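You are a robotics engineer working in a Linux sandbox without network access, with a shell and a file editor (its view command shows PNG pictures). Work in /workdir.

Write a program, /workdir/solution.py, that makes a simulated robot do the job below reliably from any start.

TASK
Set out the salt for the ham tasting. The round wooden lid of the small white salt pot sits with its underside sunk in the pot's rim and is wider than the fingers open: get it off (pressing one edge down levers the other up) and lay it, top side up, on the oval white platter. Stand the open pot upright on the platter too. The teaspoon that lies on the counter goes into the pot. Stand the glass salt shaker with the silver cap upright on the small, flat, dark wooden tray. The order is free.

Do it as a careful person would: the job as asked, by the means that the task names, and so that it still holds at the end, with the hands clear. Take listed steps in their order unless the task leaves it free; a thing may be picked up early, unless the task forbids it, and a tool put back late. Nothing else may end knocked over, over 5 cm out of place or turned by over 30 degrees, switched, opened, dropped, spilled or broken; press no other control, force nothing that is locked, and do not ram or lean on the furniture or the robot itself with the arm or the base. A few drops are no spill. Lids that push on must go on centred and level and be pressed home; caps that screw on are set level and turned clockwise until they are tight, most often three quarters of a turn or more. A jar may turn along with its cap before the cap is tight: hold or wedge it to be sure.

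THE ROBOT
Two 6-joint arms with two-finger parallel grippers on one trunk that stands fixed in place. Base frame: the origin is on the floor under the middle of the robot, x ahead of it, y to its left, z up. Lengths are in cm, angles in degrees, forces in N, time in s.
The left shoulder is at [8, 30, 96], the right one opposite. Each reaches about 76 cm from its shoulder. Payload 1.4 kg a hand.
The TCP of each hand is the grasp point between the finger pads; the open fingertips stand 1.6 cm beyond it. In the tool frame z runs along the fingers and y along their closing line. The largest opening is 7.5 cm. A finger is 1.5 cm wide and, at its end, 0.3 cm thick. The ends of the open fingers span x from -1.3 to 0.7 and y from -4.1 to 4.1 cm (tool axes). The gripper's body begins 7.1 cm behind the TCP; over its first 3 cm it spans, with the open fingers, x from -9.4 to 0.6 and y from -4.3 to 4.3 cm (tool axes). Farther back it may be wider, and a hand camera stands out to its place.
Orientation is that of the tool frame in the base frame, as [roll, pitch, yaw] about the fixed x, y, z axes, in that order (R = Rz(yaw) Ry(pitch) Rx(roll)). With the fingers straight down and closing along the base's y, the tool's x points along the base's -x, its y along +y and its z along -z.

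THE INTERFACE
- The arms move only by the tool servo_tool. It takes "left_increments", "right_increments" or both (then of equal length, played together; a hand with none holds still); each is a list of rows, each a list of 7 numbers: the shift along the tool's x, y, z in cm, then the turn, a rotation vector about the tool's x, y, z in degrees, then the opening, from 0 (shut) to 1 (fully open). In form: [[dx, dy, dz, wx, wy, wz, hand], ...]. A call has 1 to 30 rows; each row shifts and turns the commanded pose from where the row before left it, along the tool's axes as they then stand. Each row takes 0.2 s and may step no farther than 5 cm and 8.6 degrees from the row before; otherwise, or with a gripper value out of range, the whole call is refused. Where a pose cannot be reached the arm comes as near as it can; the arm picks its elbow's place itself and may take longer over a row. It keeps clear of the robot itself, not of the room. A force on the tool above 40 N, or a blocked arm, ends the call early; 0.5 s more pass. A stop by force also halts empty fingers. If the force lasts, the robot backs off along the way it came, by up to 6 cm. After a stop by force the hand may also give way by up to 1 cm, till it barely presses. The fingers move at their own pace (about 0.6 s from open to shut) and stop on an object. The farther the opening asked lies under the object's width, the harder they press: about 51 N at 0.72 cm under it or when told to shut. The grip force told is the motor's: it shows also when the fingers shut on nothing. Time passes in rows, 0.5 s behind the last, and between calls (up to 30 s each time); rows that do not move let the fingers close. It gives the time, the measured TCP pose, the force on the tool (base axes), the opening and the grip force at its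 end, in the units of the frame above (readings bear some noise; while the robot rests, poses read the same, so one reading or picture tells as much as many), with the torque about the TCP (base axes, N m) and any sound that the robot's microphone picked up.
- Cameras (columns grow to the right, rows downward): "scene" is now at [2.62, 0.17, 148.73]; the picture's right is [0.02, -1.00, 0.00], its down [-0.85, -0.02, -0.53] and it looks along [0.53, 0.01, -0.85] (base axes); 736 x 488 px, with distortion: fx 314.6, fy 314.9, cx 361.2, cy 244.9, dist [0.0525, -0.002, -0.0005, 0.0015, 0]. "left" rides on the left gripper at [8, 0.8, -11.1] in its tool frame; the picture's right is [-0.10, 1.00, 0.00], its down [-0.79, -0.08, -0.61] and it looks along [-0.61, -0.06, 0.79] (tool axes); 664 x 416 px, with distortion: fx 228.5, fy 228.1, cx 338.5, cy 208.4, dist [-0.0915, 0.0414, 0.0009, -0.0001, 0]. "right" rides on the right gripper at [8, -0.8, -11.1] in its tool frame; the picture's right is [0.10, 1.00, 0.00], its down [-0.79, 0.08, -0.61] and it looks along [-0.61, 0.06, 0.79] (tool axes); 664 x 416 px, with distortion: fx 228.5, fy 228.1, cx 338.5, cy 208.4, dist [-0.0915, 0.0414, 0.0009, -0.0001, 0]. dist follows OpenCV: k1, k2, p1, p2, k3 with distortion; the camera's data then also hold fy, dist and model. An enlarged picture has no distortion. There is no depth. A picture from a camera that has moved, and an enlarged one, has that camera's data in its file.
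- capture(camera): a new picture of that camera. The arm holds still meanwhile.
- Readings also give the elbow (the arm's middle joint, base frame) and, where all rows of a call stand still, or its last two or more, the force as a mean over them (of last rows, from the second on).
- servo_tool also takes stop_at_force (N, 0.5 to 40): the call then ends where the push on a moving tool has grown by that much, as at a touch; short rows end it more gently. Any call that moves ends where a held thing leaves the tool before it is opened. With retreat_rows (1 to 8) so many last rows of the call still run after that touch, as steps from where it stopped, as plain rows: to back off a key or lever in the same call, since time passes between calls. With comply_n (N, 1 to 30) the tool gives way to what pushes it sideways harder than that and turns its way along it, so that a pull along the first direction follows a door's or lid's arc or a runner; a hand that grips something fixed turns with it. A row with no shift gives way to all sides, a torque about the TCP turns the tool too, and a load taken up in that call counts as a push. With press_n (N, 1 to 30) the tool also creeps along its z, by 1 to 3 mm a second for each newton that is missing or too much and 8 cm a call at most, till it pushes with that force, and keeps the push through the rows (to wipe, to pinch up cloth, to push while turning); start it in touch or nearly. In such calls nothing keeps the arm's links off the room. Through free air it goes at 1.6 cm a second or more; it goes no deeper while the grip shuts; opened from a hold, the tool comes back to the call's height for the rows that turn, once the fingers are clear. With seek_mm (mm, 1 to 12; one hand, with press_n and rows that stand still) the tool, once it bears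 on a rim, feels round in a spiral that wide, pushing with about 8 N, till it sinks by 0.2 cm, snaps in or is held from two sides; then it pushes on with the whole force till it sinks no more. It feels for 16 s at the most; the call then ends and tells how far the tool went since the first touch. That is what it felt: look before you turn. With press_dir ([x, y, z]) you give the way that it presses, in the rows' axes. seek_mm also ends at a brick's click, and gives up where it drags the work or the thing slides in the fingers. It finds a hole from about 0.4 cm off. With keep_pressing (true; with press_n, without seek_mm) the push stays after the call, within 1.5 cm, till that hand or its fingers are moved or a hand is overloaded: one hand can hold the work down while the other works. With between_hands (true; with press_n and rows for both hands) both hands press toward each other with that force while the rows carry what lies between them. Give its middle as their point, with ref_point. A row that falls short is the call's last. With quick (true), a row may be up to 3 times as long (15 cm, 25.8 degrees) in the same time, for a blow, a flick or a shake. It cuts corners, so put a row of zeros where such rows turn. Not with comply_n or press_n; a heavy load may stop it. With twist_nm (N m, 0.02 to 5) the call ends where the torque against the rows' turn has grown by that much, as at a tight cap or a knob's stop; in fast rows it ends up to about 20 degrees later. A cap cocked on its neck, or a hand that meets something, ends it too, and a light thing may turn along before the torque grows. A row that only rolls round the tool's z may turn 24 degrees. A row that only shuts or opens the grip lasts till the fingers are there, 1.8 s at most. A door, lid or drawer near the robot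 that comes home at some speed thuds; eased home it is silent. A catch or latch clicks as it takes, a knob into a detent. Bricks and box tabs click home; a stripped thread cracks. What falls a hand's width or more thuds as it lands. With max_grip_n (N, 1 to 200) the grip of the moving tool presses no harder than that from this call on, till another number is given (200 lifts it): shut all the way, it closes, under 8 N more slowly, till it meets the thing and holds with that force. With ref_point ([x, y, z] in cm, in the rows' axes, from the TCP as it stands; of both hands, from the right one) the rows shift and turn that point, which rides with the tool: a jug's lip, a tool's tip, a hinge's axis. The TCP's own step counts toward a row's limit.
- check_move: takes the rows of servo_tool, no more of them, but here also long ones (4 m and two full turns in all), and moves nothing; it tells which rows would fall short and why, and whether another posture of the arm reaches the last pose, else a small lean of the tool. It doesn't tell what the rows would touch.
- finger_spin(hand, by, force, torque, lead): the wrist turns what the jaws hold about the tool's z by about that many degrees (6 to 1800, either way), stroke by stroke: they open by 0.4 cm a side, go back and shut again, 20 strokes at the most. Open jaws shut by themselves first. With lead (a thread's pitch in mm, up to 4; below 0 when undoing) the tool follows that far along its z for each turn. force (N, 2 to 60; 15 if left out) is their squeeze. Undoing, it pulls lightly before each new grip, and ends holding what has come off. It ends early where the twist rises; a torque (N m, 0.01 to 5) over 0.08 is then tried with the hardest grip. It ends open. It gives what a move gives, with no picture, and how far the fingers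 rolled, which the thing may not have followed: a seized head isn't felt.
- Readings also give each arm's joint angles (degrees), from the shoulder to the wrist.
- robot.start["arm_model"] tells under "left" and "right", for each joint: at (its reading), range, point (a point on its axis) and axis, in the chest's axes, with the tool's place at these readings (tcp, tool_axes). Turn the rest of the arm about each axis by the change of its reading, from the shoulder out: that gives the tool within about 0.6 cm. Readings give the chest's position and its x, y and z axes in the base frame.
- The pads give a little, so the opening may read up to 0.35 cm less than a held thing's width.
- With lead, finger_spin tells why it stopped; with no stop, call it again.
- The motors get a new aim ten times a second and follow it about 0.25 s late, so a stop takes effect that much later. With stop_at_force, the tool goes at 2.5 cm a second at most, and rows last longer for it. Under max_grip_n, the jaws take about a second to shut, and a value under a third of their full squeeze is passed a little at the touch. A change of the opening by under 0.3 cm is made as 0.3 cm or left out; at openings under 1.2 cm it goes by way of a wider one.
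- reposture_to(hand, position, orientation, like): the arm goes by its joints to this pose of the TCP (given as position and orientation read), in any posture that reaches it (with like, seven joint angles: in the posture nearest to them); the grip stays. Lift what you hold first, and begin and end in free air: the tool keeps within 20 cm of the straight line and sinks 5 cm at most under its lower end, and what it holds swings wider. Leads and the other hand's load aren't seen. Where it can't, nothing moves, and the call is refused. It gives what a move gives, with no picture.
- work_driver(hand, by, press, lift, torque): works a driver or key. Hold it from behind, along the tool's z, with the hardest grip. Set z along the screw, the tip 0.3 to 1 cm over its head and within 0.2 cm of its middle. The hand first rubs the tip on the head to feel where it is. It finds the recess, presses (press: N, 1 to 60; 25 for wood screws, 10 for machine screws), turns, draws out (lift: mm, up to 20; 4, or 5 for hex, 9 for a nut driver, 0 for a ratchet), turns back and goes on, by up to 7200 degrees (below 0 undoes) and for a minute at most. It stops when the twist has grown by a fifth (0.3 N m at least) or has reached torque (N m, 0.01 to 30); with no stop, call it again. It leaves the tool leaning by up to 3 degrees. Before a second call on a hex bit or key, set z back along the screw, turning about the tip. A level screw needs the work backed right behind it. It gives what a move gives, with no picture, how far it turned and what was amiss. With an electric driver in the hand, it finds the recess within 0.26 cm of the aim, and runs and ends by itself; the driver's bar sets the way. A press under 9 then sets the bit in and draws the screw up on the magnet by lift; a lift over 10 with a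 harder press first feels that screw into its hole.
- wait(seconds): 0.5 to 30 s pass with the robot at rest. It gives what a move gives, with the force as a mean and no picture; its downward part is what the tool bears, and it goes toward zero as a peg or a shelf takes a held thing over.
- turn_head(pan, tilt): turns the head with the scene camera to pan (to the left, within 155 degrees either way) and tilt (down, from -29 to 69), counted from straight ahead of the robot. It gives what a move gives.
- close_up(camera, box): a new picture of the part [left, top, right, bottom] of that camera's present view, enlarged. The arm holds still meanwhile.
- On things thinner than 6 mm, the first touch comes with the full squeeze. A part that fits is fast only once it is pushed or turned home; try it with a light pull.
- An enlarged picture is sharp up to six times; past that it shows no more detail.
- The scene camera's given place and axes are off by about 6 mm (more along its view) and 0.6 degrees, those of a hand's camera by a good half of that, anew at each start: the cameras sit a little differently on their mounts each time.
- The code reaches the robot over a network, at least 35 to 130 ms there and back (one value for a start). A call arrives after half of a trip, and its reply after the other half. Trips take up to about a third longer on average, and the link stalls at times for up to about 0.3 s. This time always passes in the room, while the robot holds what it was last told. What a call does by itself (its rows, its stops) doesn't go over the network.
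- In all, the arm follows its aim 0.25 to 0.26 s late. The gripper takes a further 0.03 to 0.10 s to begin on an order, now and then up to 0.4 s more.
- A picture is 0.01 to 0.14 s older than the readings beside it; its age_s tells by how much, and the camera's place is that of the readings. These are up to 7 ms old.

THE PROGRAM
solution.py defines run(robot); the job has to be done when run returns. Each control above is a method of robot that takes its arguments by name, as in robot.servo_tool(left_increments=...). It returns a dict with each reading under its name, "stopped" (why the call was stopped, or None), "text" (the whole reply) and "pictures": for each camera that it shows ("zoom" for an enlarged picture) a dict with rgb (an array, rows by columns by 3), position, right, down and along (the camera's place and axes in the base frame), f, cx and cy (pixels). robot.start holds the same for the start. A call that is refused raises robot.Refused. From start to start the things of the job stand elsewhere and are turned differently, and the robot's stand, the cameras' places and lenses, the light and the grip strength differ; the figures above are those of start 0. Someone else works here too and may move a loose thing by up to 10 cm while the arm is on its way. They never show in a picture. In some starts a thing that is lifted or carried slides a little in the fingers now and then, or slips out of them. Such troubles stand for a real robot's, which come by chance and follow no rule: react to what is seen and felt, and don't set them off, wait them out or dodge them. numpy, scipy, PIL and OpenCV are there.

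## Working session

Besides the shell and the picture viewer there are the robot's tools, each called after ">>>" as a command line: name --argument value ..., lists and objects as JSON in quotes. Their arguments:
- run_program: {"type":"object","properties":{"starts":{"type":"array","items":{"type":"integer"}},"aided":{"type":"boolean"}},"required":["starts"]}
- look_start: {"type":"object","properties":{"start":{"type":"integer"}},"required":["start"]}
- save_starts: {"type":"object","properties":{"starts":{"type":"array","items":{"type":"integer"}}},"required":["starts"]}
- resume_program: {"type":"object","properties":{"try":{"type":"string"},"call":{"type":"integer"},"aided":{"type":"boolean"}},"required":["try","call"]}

Start 0 reads:
time_s: 0.0
left_position: [30.7, 29.99, 88.49]
left_orientation: [179.7, 0.4, 179.4]
left_wrist_force: [1.2, -0.3, -0.7]
left_torque: [-0.01, -0.01, -0.01]
left_finger_gap: 7.5
left_grasp_force: 0.0
left_joint angles: [0.3, 7.9, 0.0, 118.3, 53.4, 90.3, -0.3]
left_elbow: [11.6, 30.0, 122.2]
right_position: [30.62, -29.91, 88.4]
right_orientation: [179.7, 0.1, -179.7]
right_wrist_force: [0.5, 0.6, -0.1]
right_torque: [0.01, 0.0, -0.02]
right_finger_gap: 7.5
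right_grasp_force: 0.2
right_joint angles: [0.1, 8.0, 0.0, 118.4, 53.5, 89.7, -0.2]
right_elbow: [11.7, -30.01, 122.1]
chest position: [0.0, -0.01, 96.0]
chest axes: [[1.0, 0.0, 0.0], [0.0, 1.0, 0.0], [0.0, 0.0, 1.0]]
head pan, tilt: [1.3, 57.8]
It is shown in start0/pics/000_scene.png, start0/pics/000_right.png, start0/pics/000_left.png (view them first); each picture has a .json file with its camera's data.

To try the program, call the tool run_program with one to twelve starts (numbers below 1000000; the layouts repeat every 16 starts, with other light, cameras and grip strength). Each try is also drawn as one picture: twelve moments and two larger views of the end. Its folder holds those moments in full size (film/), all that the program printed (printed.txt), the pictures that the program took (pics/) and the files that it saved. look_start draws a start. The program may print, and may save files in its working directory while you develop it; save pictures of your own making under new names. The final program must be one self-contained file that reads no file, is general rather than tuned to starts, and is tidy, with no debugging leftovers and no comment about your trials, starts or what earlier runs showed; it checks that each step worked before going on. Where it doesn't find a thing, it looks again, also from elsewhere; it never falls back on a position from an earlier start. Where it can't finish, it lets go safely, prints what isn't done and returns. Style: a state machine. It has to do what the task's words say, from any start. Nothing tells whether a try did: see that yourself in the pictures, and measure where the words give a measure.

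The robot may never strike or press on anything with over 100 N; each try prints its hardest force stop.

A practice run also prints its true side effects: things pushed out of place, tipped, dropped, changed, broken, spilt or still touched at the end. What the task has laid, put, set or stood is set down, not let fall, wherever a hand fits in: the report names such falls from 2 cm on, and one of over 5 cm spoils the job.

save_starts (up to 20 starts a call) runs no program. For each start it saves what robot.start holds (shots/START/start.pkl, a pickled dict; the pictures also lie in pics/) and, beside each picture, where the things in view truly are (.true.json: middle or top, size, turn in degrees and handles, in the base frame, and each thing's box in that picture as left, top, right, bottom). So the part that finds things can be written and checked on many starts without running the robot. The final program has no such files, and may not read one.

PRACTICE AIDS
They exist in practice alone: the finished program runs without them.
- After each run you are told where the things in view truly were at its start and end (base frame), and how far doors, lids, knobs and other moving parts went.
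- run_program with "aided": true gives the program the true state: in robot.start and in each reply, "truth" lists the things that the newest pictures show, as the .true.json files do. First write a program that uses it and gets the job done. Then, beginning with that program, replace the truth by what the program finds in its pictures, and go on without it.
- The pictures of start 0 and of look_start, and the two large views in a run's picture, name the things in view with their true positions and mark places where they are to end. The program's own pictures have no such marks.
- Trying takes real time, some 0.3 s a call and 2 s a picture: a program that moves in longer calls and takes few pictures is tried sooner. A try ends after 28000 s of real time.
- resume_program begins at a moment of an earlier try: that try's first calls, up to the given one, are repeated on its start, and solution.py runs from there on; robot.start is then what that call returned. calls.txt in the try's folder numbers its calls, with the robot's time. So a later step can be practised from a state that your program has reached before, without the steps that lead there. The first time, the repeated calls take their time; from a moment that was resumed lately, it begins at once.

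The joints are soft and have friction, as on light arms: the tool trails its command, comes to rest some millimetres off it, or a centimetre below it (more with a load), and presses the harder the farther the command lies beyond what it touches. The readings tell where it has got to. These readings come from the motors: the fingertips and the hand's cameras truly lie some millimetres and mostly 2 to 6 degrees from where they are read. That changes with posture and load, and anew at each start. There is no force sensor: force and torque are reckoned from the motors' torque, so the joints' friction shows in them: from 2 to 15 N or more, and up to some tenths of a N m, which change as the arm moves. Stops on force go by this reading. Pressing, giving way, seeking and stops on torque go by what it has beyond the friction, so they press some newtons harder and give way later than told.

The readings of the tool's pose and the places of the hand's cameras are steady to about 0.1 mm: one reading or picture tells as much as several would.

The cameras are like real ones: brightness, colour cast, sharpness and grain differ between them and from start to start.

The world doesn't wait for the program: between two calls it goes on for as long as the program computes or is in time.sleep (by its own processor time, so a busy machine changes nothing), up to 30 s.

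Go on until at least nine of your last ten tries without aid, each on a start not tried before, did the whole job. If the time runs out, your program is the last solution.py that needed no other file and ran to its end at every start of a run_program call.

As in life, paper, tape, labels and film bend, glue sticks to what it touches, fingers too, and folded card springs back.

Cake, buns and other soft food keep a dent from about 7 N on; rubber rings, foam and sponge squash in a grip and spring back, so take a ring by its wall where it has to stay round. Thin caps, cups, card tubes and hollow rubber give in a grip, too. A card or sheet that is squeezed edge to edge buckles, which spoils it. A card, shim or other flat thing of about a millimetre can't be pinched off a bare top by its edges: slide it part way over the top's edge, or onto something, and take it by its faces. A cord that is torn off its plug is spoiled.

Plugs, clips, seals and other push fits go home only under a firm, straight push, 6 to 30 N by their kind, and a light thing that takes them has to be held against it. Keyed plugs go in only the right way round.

```bash
cd /workdir; ls -laR . | head -50; cat start0/pics/*.json; nproc; free -g; python3 -c "import cv2, scipy, numpy; print(cv2.__version__, scipy.__version__, numpy.__version__)"; pip list 2>/dev/null
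```

```text
.:
total 16
drwxr-xr-x  4 agent agent 4096 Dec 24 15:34 .
drwxr-xr-x 22 root  root  4096 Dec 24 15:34 ..
drwxr-xr-x  2 agent agent 4096 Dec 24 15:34 pics
drwxr-xr-x  3 agent agent 4096 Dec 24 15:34 start0

./pics:
total 8
drwxr-xr-x 2 agent agent 4096 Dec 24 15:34 .
drwxr-xr-x 4 agent agent 4096 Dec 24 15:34 ..

./start0:
total 12
drwxr-xr-x 3 agent agent 4096 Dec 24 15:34 .
drwxr-xr-x 4 agent agent 4096 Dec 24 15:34 ..
drwxr-xr-x 2 agent agent 4096 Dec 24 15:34 pics

./start0/pics:
total 1140
drwxr-xr-x 2 agent agent   4096 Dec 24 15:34 .
drwxr-xr-x 3 agent agent   4096 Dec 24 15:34 ..
-rw-r--r-- 1 agent agent    274 Jan  1  1970 000_left.json
-rw-r--r-- 1 agent agent 371468 Jan  1  1970 000_left.png
-rw-r--r-- 1 agent agent    270 Jan  1  1970 000_right.json
-rw-r--r-- 1 agent agent 336751 Jan  1  1970 000_right.png
-rw-r--r-- 1 agent agent    272 Jan  1  1970 000_scene.json
-rw-r--r-- 1 agent agent 431182 Jan  1  1970 000_scene.png
{"position": [22.47, 30.84, 99.44], "right": [0.1083, 0.9941, 0.0046], "down": [0.7826, -0.0882, 0.6162], "along": [0.613, -0.0631, -0.7875], "f": 228.5, "cx": 338.5, "cy": 208.4, "fy": 228.1, "dist": [-0.0915, 0.0414, 0.0009, -0.0001, 0], "model": "radial", "age_s": 0.024}{"position": [22.53, -30.8, 99.5], "right": [-0.1027, 0.9948, 0.0038], "down": [0.786, 0.0788, 0.6131], "along": [0.6096, 0.0659, -0.79], "f": 228.5, "cx": 338.5, "cy": 208.4, "fy": 228.1, "dist": [-0.0915, 0.0414, 0.0009, -0.0001, 0], "model": "radial", "age_s": 0.027}{"position": [2.62, 0.17, 148.73], "right": [0.0233, -0.9997, 0.0], "down": [-0.8455, -0.0197, -0.5336], "along": [0.5334, 0.0124, -0.8458], "f": 314.6, "cx": 361.2, "cy": 244.9, "fy": 314.9, "dist": [0.0525, -0.002, -0.0005, 0.0015, 0], "model": "radial", "age_s": 0.024}2
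               total        used        free      shared  buff/cache   available
Mem:               3           0           3           0           0           3
Swap:              0           0           0
4.12.0 1.16.1 2.3.5
```

View /workdir/start0/pics/000_scene.png

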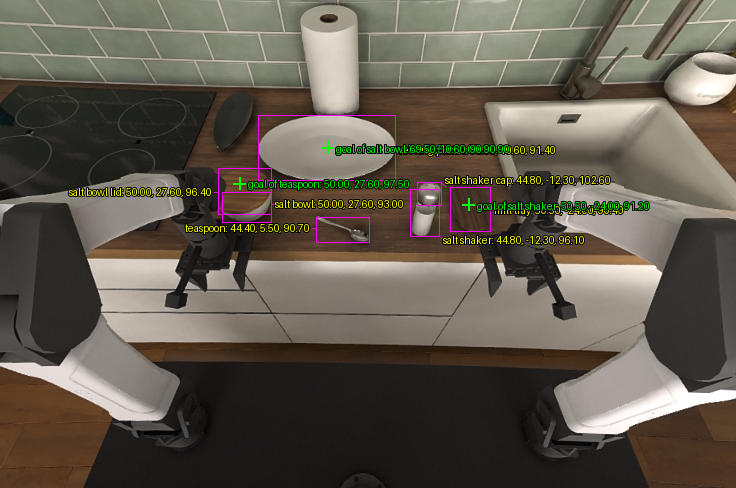

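View /workdir/start0/pics/000_right.png

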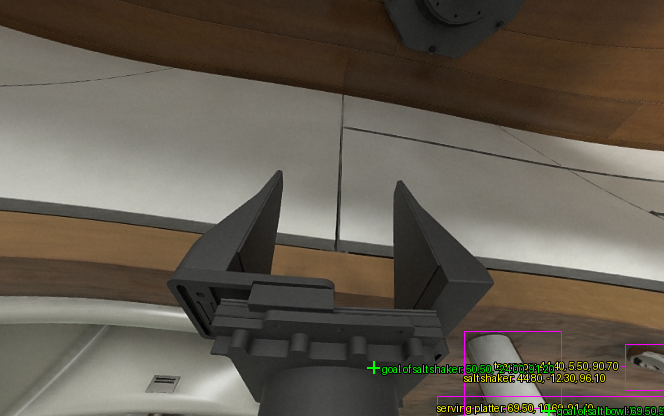

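View /workdir/start0/pics/000_left.png

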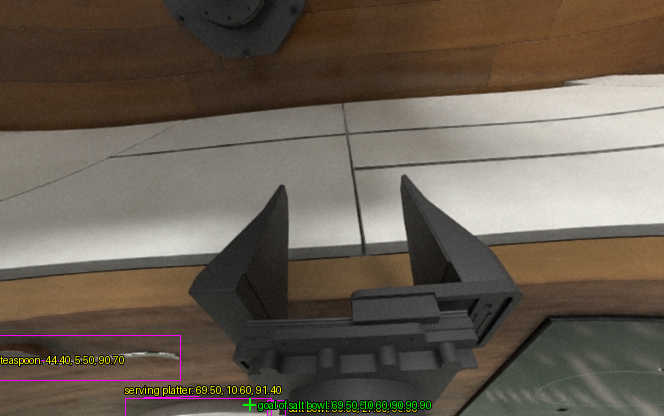

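>>> save_starts --starts '[0,1,2,3,4,5,6,7,8,9,10,11,12,13,14,15]'

```text
shots/0: start.pkl, pics/000_scene.true.json, pics/000_right.true.json, pics/000_left.true.json
shots/1: start.pkl, pics/000_scene.true.json, pics/000_right.true.json, pics/000_left.true.json
shots/2: start.pkl, pics/000_scene.true.json, pics/000_right.true.json, pics/000_left.true.json
shots/3: start.pkl, pics/000_scene.true.json, pics/000_right.true.json, pics/000_left.true.json
shots/4: start.pkl, pics/000_scene.true.json, pics/000_right.true.json, pics/000_left.true.json
shots/5: start.pkl, pics/000_scene.true.json, pics/000_right.true.json, pics/000_left.true.json
shots/6: start.pkl, pics/000_scene.true.json, pics/000_right.true.json, pics/000_left.true.json
shots/7: start.pkl, pics/000_scene.true.json, pics/000_right.true.json, pics/000_left.true.json
shots/8: start.pkl, pics/000_scene.true.json, pics/000_right.true.json, pics/000_left.true.json
shots/9: start.pkl, pics/000_scene.true.json, pics/000_right.true.json, pics/000_left.true.json
shots/10: start.pkl, pics/000_scene.true.json, pics/000_right.true.json, pics/000_left.true.json
shots/11: start.pkl, pics/000_scene.true.json, pics/000_right.true.json, pics/000_left.true.json
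shots/12: start.pkl, pics/000_scene.true.json, pics/000_right.true.json, pics/000_left.true.json
shots/13: start.pkl, pics/000_scene.true.json, pics/000_right.true.json, pics/000_left.true.json
shots/14: start.pkl, pics/000_scene.true.json, pics/000_right.true.json, pics/000_left.true.json
shots/15: start.pkl, pics/000_scene.true.json, pics/000_right.true.json, pics/000_left.true.json
```

```bash
cd /workdir; ls -R shots/0; cat shots/0/pics/000_scene.true.json; echo; python3 -c "
import pickle
d=pickle.load(open('shots/0/start.pkl','rb'))
for k,v in d.items():
    if k=='pictures':
        for c,p in v.items(): print(c,{a:(b if a!='rgb' else b.shape) for a,b in p.items()})
    else: print(k,repr(v))
"
```

```text
shots/0:
pics
start.pkl

shots/0/pics:
000_left.json
000_left.png
000_left.true.json
000_right.json
000_right.png
000_right.true.json
000_scene.json
000_scene.png
000_scene.true.json
{"time_s": 0.0, "things": [{"name": "salt bowl lid", "centre": [50.0, 27.6, 96.4], "size": [12.4, 12.4, 1.6], "yaw": -90.0, "tilt": 0, "foot_top_z": [95.6, 97.2], "box": [218, 168, 271, 214]}, {"name": "serving platter", "centre": [69.5, 10.6, 91.4], "size": [36.0, 24.6, 2.8], "yaw": -90.0, "tilt": 0, "foot_top_z": [90.0, 92.8], "box": [258, 115, 395, 180]}, {"name": "teaspoon", "centre": [44.4, 5.5, 90.7], "size": [14.0, 2.9, 1.4], "yaw": -119.0, "tilt": 0, "foot_top_z": [90.0, 91.4], "handles": [[45.3, 7.2, 90.7]], "box": [316, 217, 369, 242]}, {"name": "salt bowl", "centre": [50.0, 27.6, 93.0], "size": [12.0, 11.7, 6.0], "yaw": -90.0, "tilt": 0, "foot_top_z": [90.0, 96.0], "box": [222, 192, 271, 222]}, {"name": "salt shaker", "centre": [44.8, -12.3, 96.1], "size": [4.5, 4.5, 12.2], "yaw": -1.0, "tilt": 0, "foot_top_z": [90.0, 102.2], "box": [410, 189, 439, 236]}, {"name": "mill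 tray", "centre": [50.5, -24.0, 90.4], "size": [13.1, 8.2, 0.9], "yaw": 7.0, "tilt": 0, "foot_top_z": [90.0, 90.9], "box": [450, 187, 490, 231]}, {"name": "salt shaker cap", "centre": [44.8, -12.3, 102.6], "size": [4.5, 4.5, 2.8], "yaw": -1.0, "tilt": 0, "foot_top_z": [101.1, 104.0], "box": [417, 182, 441, 205]}]}
stopped None
text 'time_s: 0.0\nleft_position: [30.7, 29.99, 88.49]\nleft_orientation: [179.7, 0.4, 179.4]\nleft_wrist_force: [1.2, -0.3, -0.7]\nleft_torque: [-0.01, -0.01, -0.01]\nleft_finger_gap: 7.5\nleft_grasp_force: 0.0\nleft_joint angles: [0.3, 7.9, 0.0, 118.3, 53.4, 90.3, -0.3]\nleft_elbow: [11.6, 30.0, 122.2]\nright_position: [30.62, -29.91, 88.4]\nright_orientation: [179.7, 0.1, -179.7]\nright_wrist_force: [0.5, 0.6, -0.1]\nright_torque: [0.01, 0.0, -0.02]\nright_finger_gap: 7.5\nright_grasp_force: 0.2\nright_joint angles: [0.1, 8.0, 0.0, 118.4, 53.5, 89.7, -0.2]\nright_elbow: [11.7, -30.01, 122.1]\nchest position: [0.0, -0.01, 96.0]\nchest axes: [[1.0, 0.0, 0.0], [0.0, 1.0, 0.0], [0.0, 0.0, 1.0]]\nhead pan, tilt: [1.3, 57.8]'
time_s 0.0
left_position [30.7, 29.99, 88.49]
left_orientation [179.7, 0.4, 179.4]
left_wrist_force [1.2, -0.3, -0.7]
left_torque [-0.01, -0.01, -0.01]
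left_finger_gap 7.5
left_grasp_force 0.0
left_joint angles [0.3, 7.9, 0.0, 118.3, 53.4, 90.3, -0.3]
left_elbow [11.6, 30.0, 122.2]
right_position [30.62, -29.91, 88.4]
right_orientation [179.7, 0.1, -179.7]
right_wrist_force [0.5, 0.6, -0.1]
right_torque [0.01, 0.0, -0.02]
right_finger_gap 7.5
right_grasp_force 0.2
right_joint angles [0.1, 8.0, 0.0, 118.4, 53.5, 89.7, -0.2]
right_elbow [11.7, -30.01, 122.1]
chest position [0.0, -0.01, 96.0]
chest axes [[1.0, 0.0, 0.0], [0.0, 1.0, 0.0], [0.0, 0.0, 1.0]]
head pan, tilt [1.3, 57.8]
scene {'position': array([  2.62,   0.17, 148.73]), 'right': array([ 0.0233, -0.9997,  0.    ]), 'down': array([-0.8455, -0.0197, -0.5336]), 'along': array([ 0.5334,  0.0124, -0.8458]), 'f': 314.6, 'cx': 361.2, 'cy': 244.9, 'fy': 314.9, 'dist': array([ 0.0525, -0.002 , -0.0005,  0.0015,  0.    ]), 'model': 'radial', 'age_s': 0.024, 'rgb': (488, 736, 3)}
right {'position': array([ 22.53, -30.8 ,  99.5 ]), 'right': array([-0.1027,  0.9948,  0.0038]), 'down': array([0.786 , 0.0788, 0.6131]), 'along': array([ 0.6096,  0.0659, -0.79  ]), 'f': 228.5, 'cx': 338.5, 'cy': 208.4, 'fy': 228.1, 'dist': array([-0.0915,  0.0414,  0.0009, -0.0001,  0.    ]), 'model': 'radial', 'age_s': 0.027, 'rgb': (416, 664, 3)}
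left {'position': array([22.47, 30.84, 99.44]), 'right': array([0.1083, 0.9941, 0.0046]), 'down': array([ 0.7826, -0.0882,  0.6162]), 'along': array([ 0.613 , -0.0631, -0.7875]), 'f': 228.5, 'cx': 338.5, 'cy': 208.4, 'fy': 228.1, 'dist': array([-0.0915,  0.0414,  0.0009, -0.0001,  0.    ]), 'model': 'radial', 'age_s': 0.024, 'rgb': (416, 664, 3)}
arm_model {'left': {'at': [0.29, 7.88, 0.0, 118.32, 53.41, 90.29, -0.35], 'range': [[-148.0, 173.0], [-88.0, 118.0], [0.0, 0.0], [2.0, 175.0], [-88.0, 88.0], [2.0, 178.0], [-118.0, 118.0]], 'point': [[6.0, 30.0, -4.09], [8.0, 29.99, 0.0], [8.0, 29.99, 0.0], [11.62, 29.97, 26.15], [34.93, 29.85, 16.53], [38.93, 29.83, 9.15], [35.01, 29.87, 5.6]], 'axis': [[0.0, 0.0, -1.0], [0.005, 1.0, 0.0], [0.0, 0.0, 0.0], [0.005, 1.0, 0.0], [0.005, 1.0, 0.0], [1.0, -0.005, 0.0069], [-0.007, -0.005, 1.0]], 'slides': [False, False, False, False, False, False, False], 'tcp': [30.7, 29.99, -7.53], 'tool_axes': [[-0.9999, 0.0111, -0.0069], [0.0111, 0.9999, 0.0051], [0.007, 0.005, -1.0]]}, 'right': {'at': [0.06, 8.03, 0.0, 118.35, 53.5, 89.74, -0.22], 'range': [[-148.0, 173.0], [-88.0, 118.0], [0.0, 0.0], [2.0, 175.0], [-88.0, 88.0], [2.0, 178.0], [-118.0, 118.0]], 'point': [[6.0, -30.0, -4.09], [8.0, -30.0, 0.0], [8.0, -30.0, 0.0], [11.69, -29.99, 26.14], [34.97, -29.97, 16.44], [38.94, -29.97, 9.05], [34.99, -29.95, 5.51]], 'axis': [[0.0, 0.0, 1.0], [-0.001, 1.0, 0.0], [0.0, 0.0, 0.0], [-0.001, 1.0, 0.0], [-0.001, 1.0, 0.0], [-1.0, -0.001, -0.0021], [0.0021, 0.0045, -1.0]], 'slides': [False, False, False, False, False, False, False], 'tcp': [30.62, -29.92, -7.6], 'tool_axes': [[-1.0, -0.0048, -0.0021], [-0.0048, 1.0, 0.0044], [0.0021, 0.0045, -1.0]]}}
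```

```bash
cd /workdir; python3 -c "
import json
for s in range(16):
    d=json.load(open(f'shots/{s}/pics/000_scene.true.json'))
    print(s)
    for t in (d if isinstance(d,list) else d.get('things',d)):
        print('   ',t if not isinstance(d,dict) else (t, d[t] if t in d else ''))
" | head -150
```

```text
0Traceback (most recent call last):
  File "<string>", line 7, in <module>
    print('   ',t if not isinstance(d,dict) else (t, d[t] if t in d else ''))
                                                             ^^^^^^
TypeError: unhashable type: 'dict'
```

```bash
cd /workdir; python3 -c "
import json,pickle
for s in range(16):
    d=json.load(open(f'shots/{s}/pics/000_scene.true.json'))
    st=pickle.load(open(f'shots/{s}/start.pkl','rb'))
    print(s, st['left_position'], st['right_position'], st['chest position'], st['head pan, tilt'], st['pictures']['scene']['position'],st['pictures']['scene']['f'])
    for t in sorted(d['things'],key=lambda t:t['name']):
        print('   ',t['name'],t['centre'],t['size'],t['yaw'],t['foot_top_z'],t.get('handles',''))
"
python3 -c "
import pickle,cv2,numpy as np
for g in range(4):
  ims=[]
  for s in range(g*4,g*4+4):
    st=pickle.load(open(f'/workdir/shots/{s}/start.pkl','rb'))
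    im=st['pictures']['scene']['rgb'][:,:,::-1].copy()
    cv2.putText(im,str(s),(10,30),0,1,(0,0,255),2)
    ims.append(im)
  cv2.imwrite(f'/tmp/m{g}.png',np.vstack([np.hstack(ims[:2]),np.hstack(ims[2:])]))
"
```

```text
0 [30.7, 29.99, 88.49] [30.62, -29.91, 88.4] [0.0, -0.01, 96.0] [1.3, 57.8] [  2.62   0.17 148.73] 314.6
    mill tray [50.5, -24.0, 90.4] [13.1, 8.2, 0.9] 7.0 [90.0, 90.9] 
    salt bowl [50.0, 27.6, 93.0] [12.0, 11.7, 6.0] -90.0 [90.0, 96.0] 
    salt bowl lid [50.0, 27.6, 96.4] [12.4, 12.4, 1.6] -90.0 [95.6, 97.2] 
    salt shaker [44.8, -12.3, 96.1] [4.5, 4.5, 12.2] -1.0 [90.0, 102.2] 
    salt shaker cap [44.8, -12.3, 102.6] [4.5, 4.5, 2.8] -1.0 [101.1, 104.0] 
    serving platter [69.5, 10.6, 91.4] [36.0, 24.6, 2.8] -90.0 [90.0, 92.8] 
    teaspoon [44.4, 5.5, 90.7] [14.0, 2.9, 1.4] -119.0 [90.0, 91.4] [[45.3, 7.2, 90.7]]
1 [24.18, 60.1, 88.74] [30.68, -29.93, 88.44] [-0.01, 0.01, 95.98] [0.1, 45.8] [3.8700e+00 2.0000e-02 1.5037e+02] 354.1Traceback (most recent call last):
  File "<string>", line 8, in <module>
    print('   ',t['name'],t['centre'],t['size'],t['yaw'],t['foot_top_z'],t.get('handles',''))
                                      ~^^^^^^^^
KeyError: 'size'
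```

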